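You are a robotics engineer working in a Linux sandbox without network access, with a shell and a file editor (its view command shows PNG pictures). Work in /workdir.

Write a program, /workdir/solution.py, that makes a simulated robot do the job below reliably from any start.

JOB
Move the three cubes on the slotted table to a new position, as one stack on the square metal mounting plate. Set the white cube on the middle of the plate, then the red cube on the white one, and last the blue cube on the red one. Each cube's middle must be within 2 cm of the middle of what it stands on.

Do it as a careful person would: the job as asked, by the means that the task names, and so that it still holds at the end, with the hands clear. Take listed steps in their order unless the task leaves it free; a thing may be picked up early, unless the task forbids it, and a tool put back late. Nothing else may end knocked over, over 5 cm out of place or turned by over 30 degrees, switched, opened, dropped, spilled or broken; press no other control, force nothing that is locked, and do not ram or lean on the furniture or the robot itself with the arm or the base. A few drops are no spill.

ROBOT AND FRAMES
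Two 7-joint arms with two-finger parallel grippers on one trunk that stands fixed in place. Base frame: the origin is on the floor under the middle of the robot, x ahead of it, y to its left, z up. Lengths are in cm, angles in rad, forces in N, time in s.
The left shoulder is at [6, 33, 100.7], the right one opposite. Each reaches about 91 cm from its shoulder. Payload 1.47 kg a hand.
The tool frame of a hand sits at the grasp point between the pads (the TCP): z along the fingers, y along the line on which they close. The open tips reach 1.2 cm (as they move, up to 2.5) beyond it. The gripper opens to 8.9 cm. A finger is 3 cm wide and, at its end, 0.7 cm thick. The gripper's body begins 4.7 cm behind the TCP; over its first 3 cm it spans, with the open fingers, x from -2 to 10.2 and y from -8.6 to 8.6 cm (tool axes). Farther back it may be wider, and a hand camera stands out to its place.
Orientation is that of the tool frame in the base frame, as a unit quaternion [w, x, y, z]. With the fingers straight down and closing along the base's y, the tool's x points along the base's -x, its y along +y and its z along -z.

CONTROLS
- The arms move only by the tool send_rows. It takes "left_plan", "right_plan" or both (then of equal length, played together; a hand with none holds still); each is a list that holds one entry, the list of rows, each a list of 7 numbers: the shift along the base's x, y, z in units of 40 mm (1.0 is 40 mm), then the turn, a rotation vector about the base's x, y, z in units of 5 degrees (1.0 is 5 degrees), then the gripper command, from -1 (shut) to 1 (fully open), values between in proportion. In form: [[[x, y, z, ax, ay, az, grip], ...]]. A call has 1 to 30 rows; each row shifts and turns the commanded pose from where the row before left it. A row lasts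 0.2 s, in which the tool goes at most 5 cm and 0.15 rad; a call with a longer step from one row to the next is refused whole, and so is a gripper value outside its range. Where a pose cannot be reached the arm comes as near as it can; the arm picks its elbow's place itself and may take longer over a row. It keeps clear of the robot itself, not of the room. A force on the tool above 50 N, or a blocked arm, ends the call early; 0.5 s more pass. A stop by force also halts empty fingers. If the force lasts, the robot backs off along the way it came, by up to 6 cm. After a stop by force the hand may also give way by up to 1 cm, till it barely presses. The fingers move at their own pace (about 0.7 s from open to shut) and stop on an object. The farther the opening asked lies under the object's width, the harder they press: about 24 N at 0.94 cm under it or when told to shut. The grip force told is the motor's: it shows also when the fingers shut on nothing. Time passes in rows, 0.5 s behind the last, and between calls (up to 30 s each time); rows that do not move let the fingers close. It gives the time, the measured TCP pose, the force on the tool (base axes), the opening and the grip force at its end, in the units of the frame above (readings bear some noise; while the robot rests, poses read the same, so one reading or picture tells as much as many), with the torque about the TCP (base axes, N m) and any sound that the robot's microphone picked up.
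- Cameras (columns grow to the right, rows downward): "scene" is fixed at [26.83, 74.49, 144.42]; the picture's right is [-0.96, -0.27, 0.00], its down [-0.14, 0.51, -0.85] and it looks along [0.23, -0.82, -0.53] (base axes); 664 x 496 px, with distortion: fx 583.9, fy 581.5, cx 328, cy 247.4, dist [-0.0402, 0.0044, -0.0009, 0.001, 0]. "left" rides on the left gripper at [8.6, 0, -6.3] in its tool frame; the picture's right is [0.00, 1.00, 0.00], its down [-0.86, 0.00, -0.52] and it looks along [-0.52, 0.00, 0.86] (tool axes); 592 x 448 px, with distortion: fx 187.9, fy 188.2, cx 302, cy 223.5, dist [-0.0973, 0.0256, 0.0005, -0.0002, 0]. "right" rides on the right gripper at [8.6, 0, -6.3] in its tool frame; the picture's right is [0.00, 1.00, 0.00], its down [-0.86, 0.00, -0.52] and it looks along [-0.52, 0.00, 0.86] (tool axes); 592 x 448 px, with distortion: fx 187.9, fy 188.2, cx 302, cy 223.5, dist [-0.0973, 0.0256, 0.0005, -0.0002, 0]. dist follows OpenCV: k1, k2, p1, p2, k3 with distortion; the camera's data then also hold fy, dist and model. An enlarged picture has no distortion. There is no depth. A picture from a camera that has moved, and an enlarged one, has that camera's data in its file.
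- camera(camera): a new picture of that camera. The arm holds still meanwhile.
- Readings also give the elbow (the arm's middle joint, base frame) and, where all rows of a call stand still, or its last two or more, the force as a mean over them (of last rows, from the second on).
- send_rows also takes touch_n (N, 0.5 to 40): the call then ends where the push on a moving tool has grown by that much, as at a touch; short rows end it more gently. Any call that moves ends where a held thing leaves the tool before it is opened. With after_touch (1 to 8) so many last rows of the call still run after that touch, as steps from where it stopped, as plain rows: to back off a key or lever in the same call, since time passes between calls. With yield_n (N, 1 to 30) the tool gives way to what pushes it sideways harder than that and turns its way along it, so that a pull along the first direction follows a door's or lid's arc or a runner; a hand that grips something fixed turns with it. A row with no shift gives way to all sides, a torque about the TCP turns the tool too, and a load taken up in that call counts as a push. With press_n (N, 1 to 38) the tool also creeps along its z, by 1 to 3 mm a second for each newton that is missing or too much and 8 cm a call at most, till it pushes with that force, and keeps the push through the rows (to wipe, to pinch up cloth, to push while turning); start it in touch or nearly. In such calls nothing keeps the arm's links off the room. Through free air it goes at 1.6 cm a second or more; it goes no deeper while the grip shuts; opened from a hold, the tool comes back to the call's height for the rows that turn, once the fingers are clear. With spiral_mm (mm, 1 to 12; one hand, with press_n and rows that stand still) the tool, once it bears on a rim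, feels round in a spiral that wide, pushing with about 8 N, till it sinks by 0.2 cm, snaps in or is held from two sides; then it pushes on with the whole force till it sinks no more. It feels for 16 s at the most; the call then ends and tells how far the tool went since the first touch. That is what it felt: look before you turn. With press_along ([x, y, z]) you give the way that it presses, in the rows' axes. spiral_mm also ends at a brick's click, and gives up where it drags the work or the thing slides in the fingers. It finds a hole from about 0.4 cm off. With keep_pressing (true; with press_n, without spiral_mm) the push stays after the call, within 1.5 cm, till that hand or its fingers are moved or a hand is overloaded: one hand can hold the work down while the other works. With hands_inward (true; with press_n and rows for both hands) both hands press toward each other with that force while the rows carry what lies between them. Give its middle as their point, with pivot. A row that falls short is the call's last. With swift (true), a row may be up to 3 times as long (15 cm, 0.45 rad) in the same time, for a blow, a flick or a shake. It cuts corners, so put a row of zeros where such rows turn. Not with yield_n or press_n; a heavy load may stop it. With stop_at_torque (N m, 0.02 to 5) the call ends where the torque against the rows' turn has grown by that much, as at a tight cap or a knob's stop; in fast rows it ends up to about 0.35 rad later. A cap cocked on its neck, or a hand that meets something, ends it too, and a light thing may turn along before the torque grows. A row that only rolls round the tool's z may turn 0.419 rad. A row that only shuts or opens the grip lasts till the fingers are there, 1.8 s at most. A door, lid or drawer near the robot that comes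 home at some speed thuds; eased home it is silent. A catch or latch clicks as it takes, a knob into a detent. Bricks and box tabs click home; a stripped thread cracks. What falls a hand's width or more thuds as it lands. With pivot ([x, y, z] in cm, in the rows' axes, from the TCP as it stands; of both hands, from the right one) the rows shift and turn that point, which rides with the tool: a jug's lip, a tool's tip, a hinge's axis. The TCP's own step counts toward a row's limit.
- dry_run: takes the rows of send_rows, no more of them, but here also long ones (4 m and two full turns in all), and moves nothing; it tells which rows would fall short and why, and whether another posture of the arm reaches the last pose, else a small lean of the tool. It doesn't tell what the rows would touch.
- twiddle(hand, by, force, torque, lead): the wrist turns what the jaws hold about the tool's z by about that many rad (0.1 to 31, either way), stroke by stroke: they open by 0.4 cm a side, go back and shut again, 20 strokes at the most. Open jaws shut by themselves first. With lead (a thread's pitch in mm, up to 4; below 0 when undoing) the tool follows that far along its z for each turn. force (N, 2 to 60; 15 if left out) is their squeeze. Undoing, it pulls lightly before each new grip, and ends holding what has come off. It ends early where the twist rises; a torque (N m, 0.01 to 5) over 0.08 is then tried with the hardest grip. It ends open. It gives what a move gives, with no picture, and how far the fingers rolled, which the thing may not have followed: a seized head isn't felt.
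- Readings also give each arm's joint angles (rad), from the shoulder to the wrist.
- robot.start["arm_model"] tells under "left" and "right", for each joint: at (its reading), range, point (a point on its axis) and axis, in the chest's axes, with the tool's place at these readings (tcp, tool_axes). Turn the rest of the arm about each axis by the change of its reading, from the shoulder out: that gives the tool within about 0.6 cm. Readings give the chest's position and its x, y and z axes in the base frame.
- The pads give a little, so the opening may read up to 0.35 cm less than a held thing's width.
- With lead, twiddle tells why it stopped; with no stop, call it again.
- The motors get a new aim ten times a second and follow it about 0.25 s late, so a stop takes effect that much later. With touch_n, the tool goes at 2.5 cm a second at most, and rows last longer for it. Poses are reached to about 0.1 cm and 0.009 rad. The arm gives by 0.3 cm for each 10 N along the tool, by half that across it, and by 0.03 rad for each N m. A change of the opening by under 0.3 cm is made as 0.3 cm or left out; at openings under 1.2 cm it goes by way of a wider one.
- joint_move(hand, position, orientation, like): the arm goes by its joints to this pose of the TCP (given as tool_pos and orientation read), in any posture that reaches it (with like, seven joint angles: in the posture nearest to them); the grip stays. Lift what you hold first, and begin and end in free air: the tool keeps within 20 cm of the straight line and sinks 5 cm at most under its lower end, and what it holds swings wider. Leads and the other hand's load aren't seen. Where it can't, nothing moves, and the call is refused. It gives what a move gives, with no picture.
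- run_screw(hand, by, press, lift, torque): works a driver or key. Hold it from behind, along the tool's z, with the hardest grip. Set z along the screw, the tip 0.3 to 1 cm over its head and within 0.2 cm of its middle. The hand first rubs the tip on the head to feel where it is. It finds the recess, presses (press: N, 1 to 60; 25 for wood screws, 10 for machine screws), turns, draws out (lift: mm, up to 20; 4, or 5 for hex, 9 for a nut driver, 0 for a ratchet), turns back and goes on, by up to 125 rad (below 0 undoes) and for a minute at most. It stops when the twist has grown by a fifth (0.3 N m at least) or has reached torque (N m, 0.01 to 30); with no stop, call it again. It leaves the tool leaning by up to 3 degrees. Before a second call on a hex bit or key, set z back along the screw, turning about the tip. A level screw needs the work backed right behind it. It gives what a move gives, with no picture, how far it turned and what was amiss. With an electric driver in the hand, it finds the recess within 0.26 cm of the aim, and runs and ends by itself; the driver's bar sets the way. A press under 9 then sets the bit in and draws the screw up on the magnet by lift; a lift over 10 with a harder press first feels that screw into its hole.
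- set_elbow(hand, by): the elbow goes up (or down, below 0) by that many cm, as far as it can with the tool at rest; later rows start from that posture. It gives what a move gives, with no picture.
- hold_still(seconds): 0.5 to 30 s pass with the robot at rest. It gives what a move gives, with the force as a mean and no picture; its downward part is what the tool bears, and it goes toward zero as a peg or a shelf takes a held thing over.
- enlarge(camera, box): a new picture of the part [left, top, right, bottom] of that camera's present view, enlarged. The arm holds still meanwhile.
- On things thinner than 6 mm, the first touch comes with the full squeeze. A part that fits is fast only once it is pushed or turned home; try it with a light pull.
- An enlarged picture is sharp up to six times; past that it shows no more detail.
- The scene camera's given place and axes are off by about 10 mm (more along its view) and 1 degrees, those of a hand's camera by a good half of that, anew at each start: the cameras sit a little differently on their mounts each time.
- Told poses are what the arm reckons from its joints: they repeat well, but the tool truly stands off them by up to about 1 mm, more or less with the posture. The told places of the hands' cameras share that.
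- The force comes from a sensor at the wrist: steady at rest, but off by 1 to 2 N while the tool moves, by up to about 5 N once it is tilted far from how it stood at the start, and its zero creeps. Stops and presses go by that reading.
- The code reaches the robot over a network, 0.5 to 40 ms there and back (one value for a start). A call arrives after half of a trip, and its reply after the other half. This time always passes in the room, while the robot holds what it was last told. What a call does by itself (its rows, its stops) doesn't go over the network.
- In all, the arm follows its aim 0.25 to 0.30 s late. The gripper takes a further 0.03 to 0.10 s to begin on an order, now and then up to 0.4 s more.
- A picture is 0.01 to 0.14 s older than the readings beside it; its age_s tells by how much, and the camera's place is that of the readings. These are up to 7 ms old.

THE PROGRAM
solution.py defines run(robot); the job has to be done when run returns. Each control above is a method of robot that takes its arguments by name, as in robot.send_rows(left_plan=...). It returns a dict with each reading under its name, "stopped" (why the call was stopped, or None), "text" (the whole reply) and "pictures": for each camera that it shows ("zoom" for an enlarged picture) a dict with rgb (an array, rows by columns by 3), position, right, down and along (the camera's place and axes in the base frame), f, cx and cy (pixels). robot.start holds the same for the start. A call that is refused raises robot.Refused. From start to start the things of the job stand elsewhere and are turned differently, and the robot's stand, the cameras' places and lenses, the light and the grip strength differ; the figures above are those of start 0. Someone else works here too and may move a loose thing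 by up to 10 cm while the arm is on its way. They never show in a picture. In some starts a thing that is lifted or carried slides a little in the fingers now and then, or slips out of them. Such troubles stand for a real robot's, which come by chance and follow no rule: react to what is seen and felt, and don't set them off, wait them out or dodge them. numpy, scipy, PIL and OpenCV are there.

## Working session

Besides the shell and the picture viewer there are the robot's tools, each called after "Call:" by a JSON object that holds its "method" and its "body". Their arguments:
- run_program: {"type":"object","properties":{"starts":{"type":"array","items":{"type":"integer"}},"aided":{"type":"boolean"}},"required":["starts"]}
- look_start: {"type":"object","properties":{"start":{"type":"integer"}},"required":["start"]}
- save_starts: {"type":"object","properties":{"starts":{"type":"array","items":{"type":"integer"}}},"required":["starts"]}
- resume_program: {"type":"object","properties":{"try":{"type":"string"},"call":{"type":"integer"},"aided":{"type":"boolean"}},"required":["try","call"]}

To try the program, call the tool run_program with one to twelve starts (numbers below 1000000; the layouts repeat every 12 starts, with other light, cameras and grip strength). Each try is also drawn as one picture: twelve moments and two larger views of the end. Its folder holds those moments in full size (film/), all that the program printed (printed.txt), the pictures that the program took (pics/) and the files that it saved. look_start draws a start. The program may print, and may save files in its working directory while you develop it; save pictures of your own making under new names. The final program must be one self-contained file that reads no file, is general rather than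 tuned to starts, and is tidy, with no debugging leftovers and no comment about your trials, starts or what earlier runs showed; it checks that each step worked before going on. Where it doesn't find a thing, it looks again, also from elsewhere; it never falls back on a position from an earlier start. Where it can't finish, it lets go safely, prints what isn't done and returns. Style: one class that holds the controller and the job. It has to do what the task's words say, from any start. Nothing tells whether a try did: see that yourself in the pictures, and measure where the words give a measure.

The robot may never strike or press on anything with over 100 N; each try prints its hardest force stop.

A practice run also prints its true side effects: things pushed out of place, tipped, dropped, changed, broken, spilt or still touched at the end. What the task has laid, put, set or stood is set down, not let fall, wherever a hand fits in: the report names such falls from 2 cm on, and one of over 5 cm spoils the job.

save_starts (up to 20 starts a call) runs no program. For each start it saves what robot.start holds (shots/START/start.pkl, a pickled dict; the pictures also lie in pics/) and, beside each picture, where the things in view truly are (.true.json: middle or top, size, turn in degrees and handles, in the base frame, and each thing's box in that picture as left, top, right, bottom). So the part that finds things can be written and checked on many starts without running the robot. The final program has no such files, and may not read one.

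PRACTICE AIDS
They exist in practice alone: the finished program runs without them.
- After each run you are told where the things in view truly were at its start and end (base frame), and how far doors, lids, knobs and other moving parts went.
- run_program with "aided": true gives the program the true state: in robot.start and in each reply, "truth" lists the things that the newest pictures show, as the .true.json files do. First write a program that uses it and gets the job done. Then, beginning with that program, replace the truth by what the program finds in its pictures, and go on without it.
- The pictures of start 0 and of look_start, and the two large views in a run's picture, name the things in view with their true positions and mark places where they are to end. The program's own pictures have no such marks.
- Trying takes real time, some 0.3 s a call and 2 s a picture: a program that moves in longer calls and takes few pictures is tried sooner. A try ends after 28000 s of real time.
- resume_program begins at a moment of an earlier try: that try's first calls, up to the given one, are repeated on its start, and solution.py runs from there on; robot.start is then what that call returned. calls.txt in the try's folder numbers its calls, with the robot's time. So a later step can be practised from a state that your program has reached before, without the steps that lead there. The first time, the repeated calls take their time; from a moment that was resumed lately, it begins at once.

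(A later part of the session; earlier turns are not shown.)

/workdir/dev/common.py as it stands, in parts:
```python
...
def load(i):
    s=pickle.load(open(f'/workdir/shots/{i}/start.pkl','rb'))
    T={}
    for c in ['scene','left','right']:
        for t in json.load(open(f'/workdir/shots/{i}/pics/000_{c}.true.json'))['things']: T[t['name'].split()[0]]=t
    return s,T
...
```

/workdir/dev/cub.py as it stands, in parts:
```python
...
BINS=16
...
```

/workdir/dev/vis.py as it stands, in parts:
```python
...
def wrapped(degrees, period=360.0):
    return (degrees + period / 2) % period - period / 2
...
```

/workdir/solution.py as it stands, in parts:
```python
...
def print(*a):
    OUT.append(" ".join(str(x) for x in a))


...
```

```bash
cd /workdir/dev; cat vis.py; echo ------------; cat cub.py; echo ------------; cat common.py; echo -----------; cat t_cub.py; echo ---------; cat t_sur.py
```

```text
import itertools, glob, pickle
import cv2, numpy as np
from scipy.optimize import least_squares
from scipy.spatial.transform import Rotation
UP=np.array([0,0,1.])
def frame(position=(0, 0, 0), turn=np.eye(3)):
    pose = np.eye(4)
    pose[:3, :3], pose[:3, 3] = turn, position
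    return pose
def about(axis, degrees):
    return Rotation.from_euler(axis, degrees, degrees=True).as_matrix()
def placed(pose, points):
    return np.asarray(points) @ pose[:3, :3].T + pose[:3, 3]
def nudge(v):
    return frame(v[:3], Rotation.from_rotvec(v[3:], degrees=True).as_matrix())
def wrapped(degrees, period=360.0):
    return (degrees + period / 2) % period - period / 2
def project(view, points):
    local = (points - view["pose"][:3, 3]) @ view["pose"][:3, :3]
    return view["f"] * local[..., :2] / np.maximum(local[..., 2:], 0.5) + view["centre"]
def mkview(p, fix=np.eye(4)):
    rgb=p['rgb']
    if p.get('dist') is not None:
        K=np.array([[p['f'],0,p['cx']],[0,p['fy'],p['cy']],[0,0,1]]); N=K.copy(); N[1,1]=p['f']
        rgb=cv2.undistort(rgb,K,np.array(p['dist'],float),None,N)
    R=Rotation.from_matrix(np.c_[p['right'],p['down'],p['along']]).as_matrix()
    return dict(rgb=rgb,pose=frame(p['position'],R)@fix,f=p['f'],centre=np.array([p['cx'],p['cy']]))
def truth(e):
    T={}
    for t in e['truth']:
        n=t['name'].split()[0]
        T[n]=frame(t['top']) if n=='mounting' else frame(t['centre'],about('z',wrapped(t['yaw'],90)))
    return T
def runs(): return sorted(glob.glob('/workdir/runs/00[345]_*/log.pkl'))

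BORE, HOLE, HALF = 1.2, 0.4, 4.66
HOLES = np.array([[0, 0, 0]] + [[x * HALF, y * HALF, 0] for x in (-1, 1) for y in (-1, 1)])

def top_down(view, plane, half, step):
    ticks = np.arange(-half, half + step / 2, step)
    x, y = np.meshgrid(ticks, ticks)
    pixels = project(view, placed(plane, np.dstack([x, y, 0 * x]))).astype(np.float32)
    grey = view["rgb"].mean(axis=2, dtype=np.float32)
    return cv2.remap(grey, pixels, None, cv2.INTER_LINEAR), ticks

def spots(grey, radius):
    smooth = cv2.GaussianBlur(grey, (0, 0), radius / 3)
    reach = int(round(1.5 * radius + 1.5))
    ring = cv2.circle(np.zeros((2 * reach + 1,) * 2, np.uint8), (reach, reach), reach, 1)
    return 1 - (smooth + 3) / (cv2.erode(smooth, ring) + 3)

def find_plate(view, centre, half, heights, step=0.2):
    best = (0.0, None)
    for height in heights:
        grey, ticks = top_down(view, frame([*centre, height]), half, step)
        bore = spots(grey, BORE / step)
        holes = cv2.dilate(spots(grey, HOLE / step), np.ones((3, 3)))
        peaks = np.argwhere((bore > 0.2) & (bore == cv2.dilate(bore, np.ones((9, 9)))))
        if not len(peaks): continue
        yaws = np.arange(-45, 45, 2.5)
        pattern = np.einsum("kij,hj->khi", about("z", yaws[:, None]), HOLES[1:])[..., 1::-1] / step
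        at = np.clip(np.rint(peaks[:, None, None] + pattern).astype(int), 0, len(ticks) - 1)
        scores = np.sqrt(np.clip(holes[at[..., 0], at[..., 1]], 0, 0.6)).mean(axis=2) * np.sqrt(np.minimum(bore[tuple(peaks.T)], .6))[:, None]
        peak, yaw = np.unravel_index(scores.argmax(), scores.shape)
        if scores[peak, yaw] > best[0]:
            best = (scores[peak, yaw], frame([*(centre + ticks[peaks[peak, ::-1]]), height], about("z", yaws[yaw])))
    return best

def hole_rays(view, plate, step=0.04):
    found = []
    for hole in HOLES:
        radius = HOLE if hole.any() else BORE
        plane = plate @ frame(hole)
        grey, ticks = top_down(view, plane, 2 * radius + 1.0, step)
        response = spots(grey, radius / step)
        row, column = np.unravel_index(response.argmax(), grey.shape)
        if response[row, column] < 0.15: continue
        smooth = cv2.GaussianBlur(grey, (0, 0), 1.0)
        x, y = np.meshgrid(ticks - ticks[column], ticks - ticks[row])
        far = np.hypot(x, y) / radius
        rim = (far > 1.5) & (far < 1.9)
        basis = np.dstack([x, y, np.ones_like(x)])
        ground = basis @ np.linalg.lstsq(basis[rim], smooth[rim], rcond=None)[0]
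        depth = 1 - smooth / ground
        weight = np.clip((depth / depth[far < 1].max() - 0.15) / 0.25, 0, 1) * (far < 1.5)
        point = placed(plane, [ticks[column] + np.average(x, weights=weight), ticks[row] + np.average(y, weights=weight), 0])
        found.append((hole, project(view, point), np.sqrt(weight.sum()*step*step/np.pi)))
    return found

def calibrate(sightings, plate, known, scale=1.0):
    def unpack(v):
        return plate @ nudge([*v[:3], 0, 0, v[3]]), nudge(v[4:10])
    def misfit(v):
        pose, fix = unpack(v)
        out = [v[:4] / (0.05 if known else 10), v[4:10] / 0.55, v[10:] / 0.07]
        for (view, holes, pixels), wobble in zip(sightings, v[10:].reshape(-1, 3)):
            seen = project({**view, "pose": view["pose"] @ fix}, placed(pose, holes*scale) + wobble)
            out.append((seen - pixels).ravel() / 0.5)
        return np.concatenate(out)
    r = least_squares(misfit, np.zeros(10 + 3 * len(sightings)), loss="soft_l1")
    return (*unpack(r.x), r)
------------
from vis import *
EDGE=5.0
BINS=16
CORNERS = np.array(list(itertools.product((-1, 1), repeat=3))) * (EDGE / 2 - 0.03)
NORMALS = np.r_[np.eye(3), -np.eye(3)]
SIDES = np.array([pair for pair in itertools.combinations(range(8), 2) if np.sum(CORNERS[pair[0]] != CORNERS[pair[1]]) == 1])
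BORDERS = (CORNERS[SIDES].mean(axis=1) @ NORMALS.T > 1)
AXES = CORNERS[SIDES[:, 0]] != CORNERS[SIDES[:, 1]]
ALONG = np.linspace(0.08, 0.92, 8, dtype=np.float32)
PATCH = np.array([EDGE / 2 * n + 1.5 * (a * np.roll(n, 1) + b * np.roll(n, 2)) for n in NORMALS for a, b in itertools.product((-1, 0, 1), repeat=2)])

def analyse(view):
    distance = (view['pose'][2,3]-86)/-view['pose'][2,2]
    rgb = view["rgb"].astype(np.float32)
    tone = cv2.GaussianBlur(np.log(rgb + 15), (0, 0), 1.3)
    gx, gy = (cv2.Sobel(tone, cv2.CV_32F, *d, scale=1 / 8) for d in ((1, 0), (0, 1)))
    xx, xy, yy = (cv2.GaussianBlur((a * b).mean(axis=2), (0, 0), 0.7) for a, b in ((gx, gx), (gx, gy), (gy, gy)))
    angle = np.arctan2(2 * xy, xx - yy) / 2
    strength = np.sqrt(np.hypot(2 * xy, xx - yy))
    noise = np.percentile(strength, 35) + 1e-4
    dx, dy = (np.clip(20 * strength / noise, 0, 2e4) * f(angle) for f in (np.cos, np.sin))
    thin = cv2.Canny(dx.astype(np.int16), dy.astype(np.int16), 45, 75, L2gradient=True) > 0
    view["thin"] = thin
    view["gaps"] = np.vstack([cv2.distanceTransform(np.uint8(~(thin & (np.abs(wrapped(angle - k * np.pi / BINS, np.pi)) < 0.22))), cv2.DIST_L2, 5) for k in range(BINS)])
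    r, g, b = cv2.split(cv2.GaussianBlur(rgb, (0, 0), 1.5) + 4)
    red = np.clip((r / np.maximum(g, b) - 1.35) / 0.3, 0, 1)
    blue = np.clip((b / r - 1.35) / 0.4, 0, 1) * np.clip((b / g - 1.1) / 0.2, 0, 1)
    grey = (r + g + b) / 3
    size = int(1.6 * view["f"] / distance) | 1
    slot = np.clip((1 - grey / cv2.morphologyEx(grey, cv2.MORPH_CLOSE, np.ones((size, size))) - 0.2) / 0.2, 0, 1)
    white = (1 - red) * (1 - blue) * (1 - slot) * np.clip((grey - 20) / 20, 0, 1)
    view["colour"] = dict(red=red, blue=blue, white=white)
    return view

def sample(image, pixels, outside):
    flat = pixels.reshape(len(pixels), -1, 2).astype(np.float32)
    return cv2.remap(image, flat, None, cv2.INTER_LINEAR, borderValue=outside).reshape(pixels.shape[:-1])

def open_view(view, others, point):
    free = np.ones(view["rgb"].shape[:2], np.float32)
    free[:2] = free[-2:] = free[:, :2] = free[:, -2:] = 0
    eye = view["pose"][:3, 3]
    for cube in others:
        if np.linalg.norm(cube[:3, 3] - eye) < np.linalg.norm(point - eye):
            cv2.fillConvexPoly(free, cv2.convexHull(np.int32(project(view, placed(cube, CORNERS)))), 0)
    return free

def match(view, name, poses, slack, free, detail=False):
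    turns, centres = poses[:, :3, :3], poses[:, :3, 3]
    eye = np.einsum("nji,nj->ni", turns, view["pose"][:3, 3] - centres)
    distance = np.linalg.norm(eye, axis=1)
    facing = np.clip((eye @ NORMALS.T - EDGE / 2) / distance[:, None], 0, None)
    corners, patches = (project(view, points @ turns.transpose(0, 2, 1) + centres[:, None]).astype(np.float32) for points in (CORNERS, PATCH))
    first, span = corners[:, SIDES[:, 0]], corners[:, SIDES[:, 1]] - corners[:, SIDES[:, 0]]
    pixels = first[:, :, None] + ALONG[:, None] * span[:, :, None]
    length = np.linalg.norm(span, axis=2) * np.clip(facing @ BORDERS.T / 0.1, 0, 1)
    shown = sample(free, pixels, 0)
    bins = np.rint(np.arctan2(span[..., 0], -span[..., 1]) * BINS / np.pi) % BINS
    pixels[..., 1] += (bins * len(free))[..., None]
    reach = np.maximum(slack * view["f"] / distance, 1.2)[:, None, None]
    hit = 1 / (1 + (sample(view["gaps"], pixels, 99) / reach) ** 2)
    weight = length[..., None] * shown
    total = length.sum(axis=1) * len(ALONG) + 1e-6
    share = weight.sum(axis=(1, 2)) / total
    per_axis = weight.sum(axis=2) @ AXES + 1e-6
    support = ((weight * hit).sum(axis=2) @ AXES + 1e-6) / per_axis
    edges = np.exp((per_axis * np.log(support + 0.01)).sum(axis=1) / per_axis.sum(axis=1))
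    area = np.repeat(facing, 9, axis=1) * sample(free, patches, 0)
    colour = (area * sample(view["colour"][name], patches, 0)).sum(axis=1) / (area.sum(axis=1) + 1e-6)
    if detail: return edges, colour, share
    return edges * colour * np.minimum(share / 0.35, 1) * (0.8 + 0.2 * share)

def refine(view, name, pose, spread, free, rng, axes=np.eye(3), rounds=12, count=250):
    spread = np.array(spread, float)
    mean, cover = np.zeros(6), np.diag(spread ** 2)
    def poses_of(steps):
        poses = np.tile(pose, (len(steps), 1, 1))
        poses[:, :3, :3] = Rotation.from_rotvec(steps[:, 3:] @ axes.T, degrees=True).as_matrix() @ pose[:3, :3]
        poses[:, :3, 3] += steps[:, :3] @ axes.T
        return poses
    for slack in np.geomspace(max(0.5 * spread[:3].max(), 0.1), 0.06, rounds):
        steps = rng.multivariate_normal(mean, cover, count)
        best = steps[np.argsort(match(view, name, poses_of(steps), slack, free))[-count // 10:]]
        mean, cover = best.mean(axis=0), 0.7 * np.cov(best.T) + 0.3 * cover
    return poses_of(mean[None])[0]

def rest_height(xy, plate, others):
    points = np.c_[xy, np.zeros(len(xy))]
    top = np.full(len(xy), plate[2, 3] - 1.5)
    for pose, half, height in [(plate, 9.8, plate[2, 3])] + [(c, EDGE / 2, c[2, 3] + EDGE / 2) for c in others]:
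        over = np.abs(((points - pose[:3, 3]) * [1, 1, 0]) @ pose[:3, :3]).max(axis=1) < half
        top[over] = np.maximum(top[over], height)
    return top + EDGE / 2

def search(view, name, centre, half, plate, others, rng, step=0.8, keep=5):
    ticks = np.arange(-half, half + 0.01, step)
    xy = centre[:2] + np.array(list(itertools.product(ticks, ticks)))
    points = np.c_[xy, rest_height(xy, plate, others)]
    points = points[sample(view["colour"][name], project(view, points)[:, None], 0)[:, 0] > 0.3]
    if not len(points): return []
    free = open_view(view, others, np.array([*centre[:2], plate[2, 3] + 1]))
    scores = []
    yaws = np.arange(0, 90, 15)
    for yaw in yaws:
        poses = np.tile(frame(turn=about("z", yaw)), (len(points), 1, 1)); poses[:, :3, 3] = points
        scores.append(match(view, name, poses, 0.4, free))
    scores = np.array(scores)
    best, turn = scores.max(axis=0), yaws[scores.argmax(axis=0)]
    out = []
    for _ in range(keep):
        i = best.argmax()
        if best[i] < 0.25: break
        best[np.linalg.norm(points - points[i], axis=1) < 1.7] = 0
        pose = refine(view, name, frame(points[i], about("z", turn[i])), [.5, .5, .1, 0, 0, 6], free, rng, rounds=8, count=120)
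        out.append((match(view, name, pose[None], 0.12, free)[0], pose))
    return sorted(out, key=lambda o: -o[0])

def err(p, t):
    from numpy.linalg import norm
    R = p[:3, :3]; k = np.abs(R[2]).argmax(); a = R[:, (k + 1) % 3]
    return np.array([*(p[:3, 3] - t[:3, 3]), wrapped(np.degrees(np.arctan2(a[1], a[0]) - np.arctan2(t[1, 0], t[0, 0])), 90), np.degrees(np.arccos(min(1, abs(R[2, k]))))])
def draw(view, poses, thin=True):
    im = view["rgb"].copy()
    if thin: im[view["thin"]] = (255, 255, 0)
    for p, c in zip(poses, [(0, 255, 0), (255, 0, 255), (0, 255, 255)]):
        px = project(view, placed(p, CORNERS))
        for a, b in SIDES: cv2.line(im, tuple(np.int32(px[a] * 16)), tuple(np.int32(px[b] * 16)), c, 1, cv2.LINE_AA, 4)
    return im
------------
import pickle, json, numpy as np, cv2
from PIL import Image
def load(i):
    s=pickle.load(open(f'/workdir/shots/{i}/start.pkl','rb'))
    T={}
    for c in ['scene','left','right']:
        for t in json.load(open(f'/workdir/shots/{i}/pics/000_{c}.true.json'))['things']: T[t['name'].split()[0]]=t
    return s,T
def project(p,P):
    P=np.asarray(P,float); d=P-p['position']
    z=d@p['along']; x=d@p['right']/z; y=d@p['down']/z
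    if p.get('dist') is not None:
        k1,k2,p1,p2,k3=p['dist']; r2=x*x+y*y; g=1+k1*r2+k2*r2*r2+k3*r2**3
        x,y=x*g+2*p1*x*y+p2*(r2+2*x*x), y*g+p1*(r2+2*y*y)+2*p2*x*y
    return np.stack([p['f']*x+p['cx'],p.get('fy',p['f'])*y+p['cy']],-1)
def ortho(p,z,x0,x1,y0,y1,res):
    X,Y=np.meshgrid(np.arange(x0,x1,res),np.arange(y0,y1,res),indexing='ij')
    uv=project(p,np.stack([X,Y,np.full_like(X,z)],-1)).astype(np.float32)
    return cv2.remap(p['rgb'],uv[...,0],uv[...,1],cv2.INTER_CUBIC)
def montage(ims,n,path):
    h=max(a.shape[0] for a in ims);w=max(a.shape[1] for a in ims)
    M=np.zeros((((len(ims)+n-1)//n)*h,n*w,3),np.uint8)
    for k,a in enumerate(ims): M[k//n*h:k//n*h+a.shape[0],k%n*w:k%n*w+a.shape[1]]=a
    Image.fromarray(M).save(path)
-----------
from cub import *
from common import montage
import time,sys
np.set_printoptions(precision=2,suppress=True,linewidth=200)
FIX=pickle.load(open('fix.pkl','rb')); rng=np.random.default_rng(0)
tag=sys.argv[1]; bad=[]; rows=[]
for f in runs():
    L=pickle.load(open(f,'rb')); plate=FIX[f,'plate']
    for e in L:
        if e['tag'].split()[0]!=tag: continue
        name=e['tag'].split()[1]; T=truth(e)
        t=time.time(); v=analyse(mkview(e['pic'],FIX[f,e['cam']]))
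        others=[T[n] for n in T if n not in (name,'mounting') and T[n][2,3]<T[name][2,3]+1]
        out=search(v,name,T[name][:3,3]+rng.uniform(-3,3,3),12,plate,others,rng)
        if not out: print(f,e['tag'],'none'); continue
        sc,p=out[0]; E=err(p,T[name])
        false=max([s for s,q in out if np.linalg.norm(err(q,T[name])[:2])>1]+[0])
        rows.append([['white','red','blue'].index(name),sc,false,*E,time.time()-t])
        if np.linalg.norm(E[:3])>.4 or abs(E[3])>2.5 or sc<.6 or false>sc-.15:
            print(f.split('/')[-2],e['tag'],round(sc,2),round(false,2),E); bad.append(draw(v,[p]))
rows=np.array(rows)
for k in range(3):
    r=rows[rows[:,0]==k]; print(k,len(r),'score min/med',r[:,1].min().round(2),np.median(r[:,1]).round(2),'false max',r[:,2].max().round(2),'mean',r[:,3:].mean(0),'std',r[:,3:].std(0))
if bad: montage(bad[:12],4,'../pics/t.png')
---------
from cub import *
from common import montage
import time,sys
np.set_printoptions(precision=2,suppress=True,linewidth=200)
FIX=pickle.load(open('fix.pkl','rb')); rng=np.random.default_rng(0)
tag,cam=sys.argv[1:3]; bad=[]; rows=[]
for f in runs():
    L=pickle.load(open(f,'rb')); plate=FIX[f,'plate']; T=truth(L[0])
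    for e in L:
        if e['tag']!=tag or e['cam']!=cam: continue
        v=analyse(mkview(e['pic'],FIX.get((f,e['cam']),np.eye(4))))
        for name in ('white','red','blue'):
            t=time.time()
            out=search(v,name,np.array([60,0,87.]),42,plate,[],rng,step=1.0,keep=8)
            tol=5 if cam=='scene' else 1.2
            tr=max([s for s,q in out if np.linalg.norm(err(q,T[name])[:2])<tol]+[0])
            false=max([s for s,q in out if np.linalg.norm(err(q,T[name])[:2])>5]+[0])
            uv=project(v,T[name][:3,3]); vis=(uv>25).all() and uv[0]<v['rgb'].shape[1]-25 and uv[1]<v['rgb'].shape[0]-25
            rows.append([['white','red','blue'].index(name),vis,tr,false,time.time()-t])
            if (vis and (tr<.6 or tr<false+.1)) or false>.6:
                print(f.split('/')[-2],name,vis,round(tr,2),round(false,2)); bad.append(draw(v,[q for s,q in out[:2]],False))
rows=np.array(rows)
for k in range(3):
    r=rows[(rows[:,0]==k)]; q=r[r[:,1]>0]; print(k,len(q),'true',np.percentile(q[:,2],[0,10,50]),'false',np.percentile(r[:,3],[50,90,100]),r[:,4].mean().round(2))
if bad: montage(bad[:9],3,f'../pics/t_{tag}.png')
```

```bash
cd /workdir/dev; time python t_cub.py hover
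```

```text
005_start505 hover white 0.67 0.67 [ 5.46 -4.57 -0.01 24.07  0.  ]
0 33 score min/med 0.67 0.97 false max 0.67 mean [ 0.19 -0.14 -0.08  0.86  0.    0.33] std [0.93 0.79 0.09 4.12 0.   0.02]
1 29 score min/med 0.94 0.97 false max 0.65 mean [ 0.04  0.   -0.07  0.06  0.    0.26] std [0.06 0.07 0.08 0.43 0.   0.02]
2 30 score min/med 0.89 0.92 false max 0.55 mean [ 0.02  0.02 -0.13 -0.13  0.    0.27] std [0.06 0.07 0.08 0.5  0.   0.02]
real	0m27.937s
user	0m27.125s
sys	0m0.659s
```

View /workdir/start0/pics/000_scene.png

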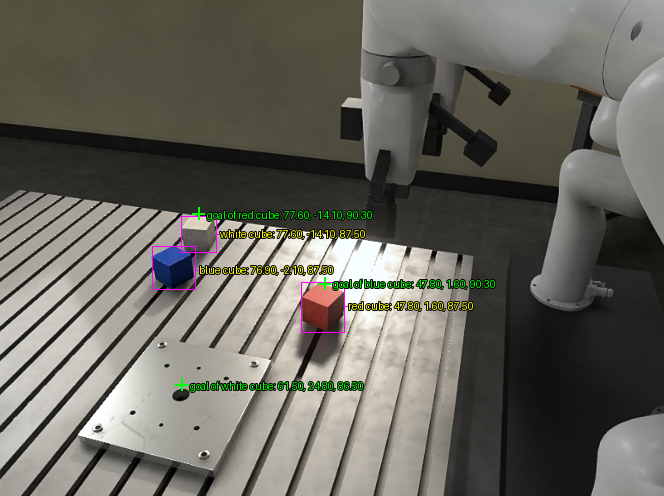

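View /workdir/pics/t.png

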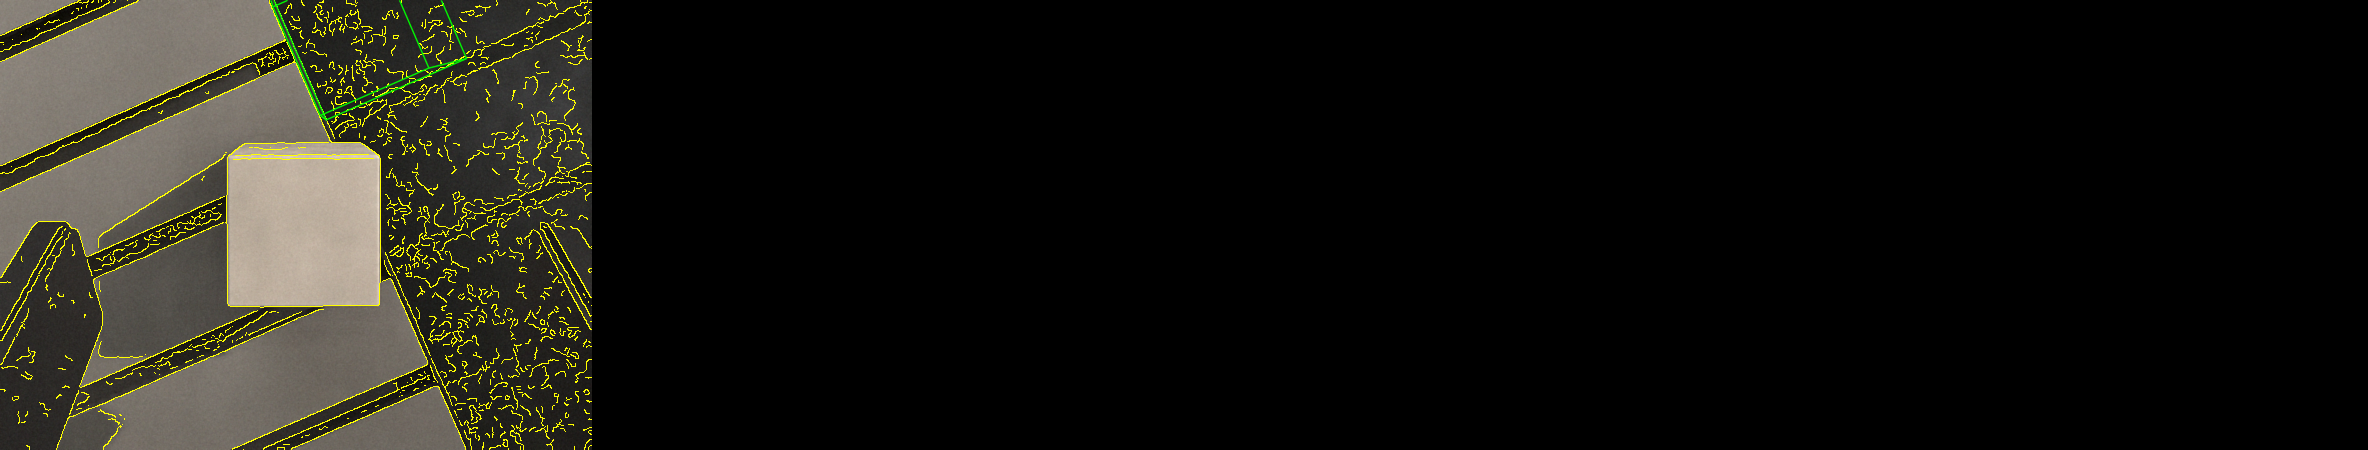

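```bash
cd /workdir/dev; python - <<'E'
s=open('cub.py').read()
old=s[s.index('    view["thin"] = thin'):s.index('    r, g, b = cv2.split')]
new='''    gaps = []; view["thin"] = thin & False
    for k in range(BINS):
        pieces = np.uint8(thin & (np.abs(wrapped(angle - k * np.pi / BINS, np.pi)) < 0.25))
        _, labels, stats, _ = cv2.connectedComponentsWithStats(pieces)
        straight = (stats[:, cv2.CC_STAT_AREA] >= MINLEN)[labels] & (labels > 0)
        view["thin"] |= straight
        gaps.append(cv2.distanceTransform(np.uint8(~straight), cv2.DIST_L2, 5))
    view["gaps"] = np.vstack(gaps)
'''
s=s.replace(old,new).replace('BINS=16','import os\nBINS=16; MINLEN=int(os.environ.get("ML",10))')
open('cub.py','w').write(s)
E
for m in 8 14; do (echo ML $m; ML=$m python t_cub.py hover; ML=$m python t_cub.py after;  ML=$m python t_sur.py survey right) > /tmp/o$m.txt 2>&1 & done; wait; cat /tmp/o8.txt /tmp/o14.txt
```

```text
ML 8
0 33 score min/med 0.91 0.96 false max 0.62 mean [ 0.03 -0.   -0.08  0.16  0.    0.34] std [0.08 0.06 0.09 0.47 0.   0.02]
1 29 score min/med 0.93 0.96 false max 0.56 mean [ 0.04 -0.   -0.07  0.07  0.    0.25] std [0.06 0.07 0.08 0.43 0.   0.03]
2 30 score min/med 0.88 0.92 false max 0.37 mean [ 0.02  0.02 -0.13 -0.1   0.    0.26] std [0.06 0.07 0.09 0.46 0.   0.02]
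0 33 score min/med 0.82 0.92 false max 0.58 mean [ 0.04  0.01 -0.09 -0.13  0.    0.38] std [0.07 0.08 0.1  0.43 0.   0.04]
1 29 score min/med 0.82 0.87 false max 0.57 mean [ 0.04  0.01 -0.1  -0.32  0.    0.3 ] std [0.07 0.06 0.07 0.47 0.   0.05]
2 30 score min/med 0.73 0.86 false max 0.6 mean [-0.02  0.03 -0.17 -0.17  0.    0.3 ] std [0.07 0.07 0.06 0.52 0.   0.03]
003_start0 red True 0 0
003_start6 red True 0 0
004_start10 white False 0.52 0.63
004_start12 red True 0 0
004_start4 white True 0.58 0.34
004_start8 white True 0.31 0.36
004_start9 red True 0 0
005_start1212 red True 0 0
005_start404 white True 0.34 0.39
005_start505 red True 0.59 0
005_start606 red True 0.44 0
005_start909 red True 0 0
0 38 true [0.31 0.62 0.76] false [0.41 0.49 0.63] 0.35
1 35 true [0.   0.   0.75] false [0. 0. 0.] 0.03
2 34 true [0.6  0.63 0.69] false [0. 0. 0.] 0.03
ML 14
0 33 score min/med 0.9 0.94 false max 0.62 mean [ 0.03 -0.   -0.08  0.17  0.    0.33] std [0.08 0.06 0.09 0.44 0.   0.03]
1 29 score min/med 0.87 0.95 false max 0.3 mean [ 0.04  0.   -0.07  0.04  0.    0.24] std [0.07 0.07 0.08 0.4  0.   0.02]
2 30 score min/med 0.85 0.9 false max 0.36 mean [ 0.02  0.02 -0.14 -0.1   0.    0.24] std [0.07 0.07 0.09 0.47 0.   0.02]
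0 33 score min/med 0.76 0.89 false max 0.49 mean [ 0.04  0.01 -0.09 -0.15  0.    0.36] std [0.07 0.08 0.1  0.46 0.   0.03]
1 29 score min/med 0.78 0.85 false max 0.58 mean [ 0.04  0.01 -0.1  -0.36  0.    0.3 ] std [0.07 0.06 0.07 0.5  0.   0.08]
2 30 score min/med 0.76 0.84 false max 0.55 mean [-0.03  0.03 -0.18 -0.13  0.    0.31] std [0.07 0.07 0.08 0.45 0.   0.05]
003_start0 red True 0 0
003_start0 blue True 0.52 0
003_start6 red True 0 0
004_start1 red True 0.59 0
004_start1 blue True 0.58 0
004_start12 red True 0 0
004_start3 white True 0.5 0.5
004_start4 blue True 0.52 0
004_start4 white True 0.48 0.27
004_start5 white True 0.45 0.39
004_start5 blue True 0.58 0
004_start7 blue True 0.43 0
004_start8 white True 0.28 0.35
004_start8 red True 0.5 0
004_start9 blue True 0.58 0
004_start9 red True 0 0
004_start9 blue True 0.58 0
005_start101 white True 0.34 0.39
005_start1011 white True 0.56 0.47
005_start1114 blue True 0.51 0
005_start1212 red True 0 0
005_start202 blue True 0.43 0
005_start303 white True 0.53 0.46
005_start404 white True 0.3 0.37
005_start505 red True 0.58 0
005_start606 red True 0.39 0
005_start707 blue True 0.6 0
005_start707 white True 0.47 0.34
005_start808 blue True 0.52 0
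005_start808 white True 0.47 0.33
005_start808 blue True 0.41 0
005_start909 blue True 0.56 0
005_start909 red True 0 0
005_start909 blue True 0.48 0
0 38 true [0.28 0.46 0.68] false [0.4  0.48 0.51] 0.35
1 35 true [0.   0.   0.68] false [0. 0. 0.] 0.03
2 34 true [0.41 0.49 0.62] false [0. 0. 0.] 0.02
```

```bash
cd /workdir/dev; cat t_plate.py; sed -n 1,60p ../runs/005_start505/out.txt | cut -c1-220; grep -h "touch" ../runs/00[345]*/out.txt | grep -v stopped | awk '{print $2,$3}' | sort | uniq -c | head -60; python - <<'E'
import pickle,numpy as np
L=pickle.load(open('/workdir/runs/005_start505/log.pkl','rb'))
for e in L:
    p=e['pic']
    if e['tag'].startswith(('hover','survey')): print(e['tag'],np.round(p['along'],3),round(p['f'],1),round(p['cx'],1),round(p['cy'],1),p['rgb'].shape)
E
```

```text
from vis import *
import time
np.set_printoptions(precision=2,suppress=True,linewidth=200)
FIX={}
for f in runs():
    L=pickle.load(open(f,'rb')); T=truth(L[0]); P=T['mounting']
    s=''
    for e in L[:3]:
        t=time.time(); sc,p=find_plate(mkview(e['pic']),np.array([60,0]),55,np.arange(70,100,2.5))
        s+=f" {e['cam']} {sc:.2f} {None if p is None else p[:3,3]-P[:3,3]}"
    print(f.split('/')[-2],s,f'{time.time()-t:.1f}s')
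    plate=None
    for hand in ('left','right'):
        S=[]
        for e in L:
            if e['tag']=='plate' and e['cam']==hand:
                v=mkview(e['pic']); sc,p=find_plate(v,P[:2,3],14,np.arange(82,92,1.5),0.1)
                h=hole_rays(v,p); S.append((v,np.array([a[0] for a in h]),np.array([a[1] for a in h])))
        plate,fix,r=calibrate(S,plate if plate is not None else p,plate is not None)
        FIX[f,hand]=fix; FIX[f,'plate']=plate
        print('     ',hand,round(sc,2),[len(s[1]) for s in S],plate[:3,3]-P[:3,3],r.x[4:10],round(r.cost,1),np.array([a[2] for a in h]))
pickle.dump(FIX,open('fix.pkl','wb'))
     at right 6.7 [35.91, -52.99, 110.62] elbow [-3.3, -37.9, 128.49] [0.204, -0.496, -0.588, 2.016, -0.264, 1.55, 0.031] 8.89
     at left 10.1 [61.73, 19.08, 100.22] elbow [19.9, 27.39, 126.41] [0.483, 0.356, -0.297, 1.496, 0.108, 1.309, -1.363] 8.89
     at left 13.1 [55.41, 21.26, 98.81] elbow [5.89, 34.11, 130.39] [0.426, -0.192, -0.192, 2.396, -0.094, 0.407, 0.072] 8.89
     at left 16.2 [61.95, 20.76, 100.25] elbow [19.91, 28.71, 126.72] [0.372, 0.333, -0.194, 1.517, 0.072, 1.292, 1.243] 8.89
     at left 19.1 [35.84, 53.0, 110.66] elbow [-3.09, 36.9, 128.79] [0.134, -0.48, -0.539, 2.019, -0.241, 1.543, 0.002] 8.89
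     at right 23.9 [52.49, 11.24, 101.36] elbow [13.69, -26.7, 128.78] [0.627, 0.162, 0.11, 2.147, -0.187, -0.042, 0.164] 8.89
     at right 27.0 [54.65, 20.17, 106.77] elbow [17.31, -13.01, 119.57] [1.133, 0.712, -0.342, 0.923, -0.204, 1.218, 0.962] 8.89
     at right 29.6 [42.5, -13.23, 109.99] elbow [2.61, -44.08, 128.1] [1.08, -0.553, -0.447, 2.225, -0.319, 1.093, 0.262] 8.89
     at right 32.5 [69.39, -10.8, 110.3] elbow [20.8, -22.48, 124.29] [0.805, 0.511, -0.702, 1.185, 0.379, 1.21, -0.18] 8.89
plan white 33 right lean 30 twist -31 8.9 direct
     at right 35.4 [51.57, -27.73, 97.03] elbow [5.01, -40.92, 129.41] [0.986, -0.377, -0.731, 2.445, -0.901, 0.742, 1.269] 8.89
  width 5.04 28.0
     at right 42.5 [51.47, -27.67, 95.45] elbow [5.41, -40.22, 129.61] [0.976, -0.344, -0.74, 2.468, -0.918, 0.691, 1.293] 5.04
  held [-0.39 -0.05  0.64] -> [-0.46 -0.04  0.6 ] [(67.0, 0)] 5.04 28.0
     at right 45.9 [61.54, 19.91, 95.42] elbow [20.9, -11.49, 114.98] [1.033, 0.902, -0.349, 0.937, -0.143, 0.981, 0.927] 5.04
  held [-0.39 -0.05  0.64] -> [-0.48 -0.09  0.55] [(90.0, 0)] 5.04 27.7
     at right 47.5 [61.46, 19.95, 91.95] elbow [20.79, -11.08, 114.4] [1.044, 0.923, -0.353, 0.998, -0.155, 0.909, 0.955] 4.99
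    51.1 ["stopped in row 15 (right hand): the force on the tool changed by as much as was asked; the commanded pose now lies on the row's line, as far along as the tool got"]
  touch True -0.03 [0.8, -0.2, 1.0] 4.99
     at right 54.2 [61.55, 19.87, 95.46] elbow [20.99, -11.51, 114.9] [1.03, 0.906, -0.344, 0.929, -0.15, 0.988, 0.929] 8.89
     at right 59.7 [36.02, -52.85, 110.64] elbow [-4.69, -46.6, 124.9] [0.682, -0.73, -0.827, 1.99, -0.513, 1.677, 0.284] 8.89
plan red 0 left lean 0 twist 3 8.9 direct
     at left 64.3 [39.2, -7.79, 97.26] elbow [13.3, 25.4, 128.5] [0.702, 0.187, 0.201, 1.799, -0.038, 1.159, 0.079] 8.89
  width 4.99 27.3
     at left 73.1 [39.1, -7.77, 95.36] elbow [13.72, 25.19, 128.39] [0.693, 0.202, 0.211, 1.833, -0.047, 1.117, 0.087] 4.99
  held [ 0.05 -0.15  0.63] -> [0.1  0.09 0.56] [(132.0, 1)] 4.99 27.6
     at left 76.4 [61.29, 19.67, 100.26] elbow [19.58, 28.59, 126.8] [0.37, 0.323, -0.161, 1.527, 0.051, 1.295, 0.197] 4.99
  held [ 0.05 -0.15  0.63] -> [0.11 0.07 0.56] [(180.0, 1)] 4.99 28.0
     at left 78.0 [61.42, 19.84, 96.64] elbow [20.0, 28.49, 126.59] [0.365, 0.34, -0.157, 1.609, 0.054, 1.196, 0.192] 4.99
    81.3 ["stopped in row 14 (left hand): the force on the tool changed by as much as was asked; the commanded pose now lies on the row's line, as far along as the tool got"]
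  touch True 0.0 [-0.1, 0.1, 0.5] 4.99
     at left 83.5 [61.31, 19.76, 100.07] elbow [19.59, 28.71, 126.79] [0.361, 0.325, -0.152, 1.531, 0.049, 1.292, 0.197] 8.89
plan blue 28 left lean 20 twist -40 8.9 direct
     at left 88.5 [71.63, 2.11, 97.46] elbow [28.6, 25.6, 118.7] [0.281, 0.747, 0.157, 1.051, 0.148, 1.091, -0.801] 8.89
  width 4.99 28.1
     at left 95.9 [71.57, 2.22, 95.47] elbow [28.71, 25.7, 118.52] [0.276, 0.754, 0.166, 1.093, 0.138, 1.052, -0.805] 4.99
  held [-0.11 -0.03  0.24] -> [-0.1   0.07  0.25] [(-65.0, 0)] 4.99 27.7
     at left 98.7 [61.57, 19.63, 104.84] elbow [12.59, 31.11, 129.72] [0.361, 0.054, -0.099, 1.859, -0.105, 0.89, 0.307] 4.99
  held [-0.11 -0.03  0.24] -> [-0.15  0.03  0.2 ] [(0.0, 0)] 4.99 27.5
     at left 100.3 [61.66, 19.69, 101.31] elbow [13.29, 30.9, 129.49] [0.354, 0.08, -0.099, 1.927, -0.098, 0.799, 0.305] 4.99
    103.6 ["stopped in row 14 (left hand): the force on the tool changed by as much as was asked; the commanded pose now lies on the row's line, as far along as the tool got"]
  touch True 0.02 [0.0, -0.1, 0.9] 4.99
     at left 105.8 [61.59, 19.65, 104.67] elbow [12.62, 31.09, 129.72] [0.353, 0.058, -0.093, 1.859, -0.098, 0.888, 0.304] 8.89
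     at left 109.7 [60.31, 14.51, 110.63] elbow [21.51, 27.0, 125.4] [0.342, 0.415, 0.089, 1.098, -0.202, 1.662, -1.391] 8.89
     at left 116.3 [62.83, 25.2, 110.64] elbow [22.79, 30.2, 125.1] [0.258, 0.436, -0.3, 1.079, 0.295, 1.691, 1.356] 8.89
     at left 119.0 [35.92, 53.04, 110.73] elbow [-3.11, 37.29, 128.7] [0.161, -0.482, -0.56, 2.012, -0.246, 1.548, 0.002] 8.89
      3 True -0.0
     12 True -0.01
      6 True -0.02
      3 True -0.03
      1 True -0.05
      7 True 0.0
     13 True 0.01
      4 True 0.02
      4 True 0.03
      2 True 0.04
      1 True 0.06
      1 True 0.1
      1 True 0.27
      1 True 0.32
      1 True 0.37
      2 True 0.44
      1 True 0.47
      1 True 0.5
      1 True 0.51
      1 True 0.52
      1 True 0.54
      1 True 0.55
      1 True 0.56
      2 True 0.64
      1 True 0.65
      1 True 0.67
      2 True 0.69
      1 True 0.73
      1 True 0.74
      1 True 0.75
      1 True 0.76
      1 True 0.87
      1 True 0.91
      1 True 0.98
      1 True 1.16
survey_wide [-0.174 -0.093 -0.98 ] 187.9 302.0 223.5 (448, 592, 3)
survey [-0.174 -0.093 -0.98 ] 322.1 295.7 263.4 (450, 592, 3)
survey_wide [-0.184 -0.067 -0.981] 187.9 302.0 223.5 (448, 592, 3)
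survey [-0.184 -0.067 -0.981] 325.2 297.7 263.7 (450, 592, 3)
hover_wide white [-0.016  0.006 -1.   ] 187.9 302.0 223.5 (448, 592, 3)
hover white [-0.016  0.006 -1.   ] 523.7 298.8 109.4 (450, 592, 3)
hover_wide red [-0.348  0.382 -0.856] 187.9 302.0 223.5 (448, 592, 3)
hover red [-0.348  0.382 -0.856] 494.8 297.2 250.8 (450, 592, 3)
hover_wide blue [-0.08   0.17  -0.982] 187.9 302.0 223.5 (448, 592, 3)
hover blue [-0.083  0.171 -0.982] 531.1 298.8 157.6 (450, 592, 3)
```

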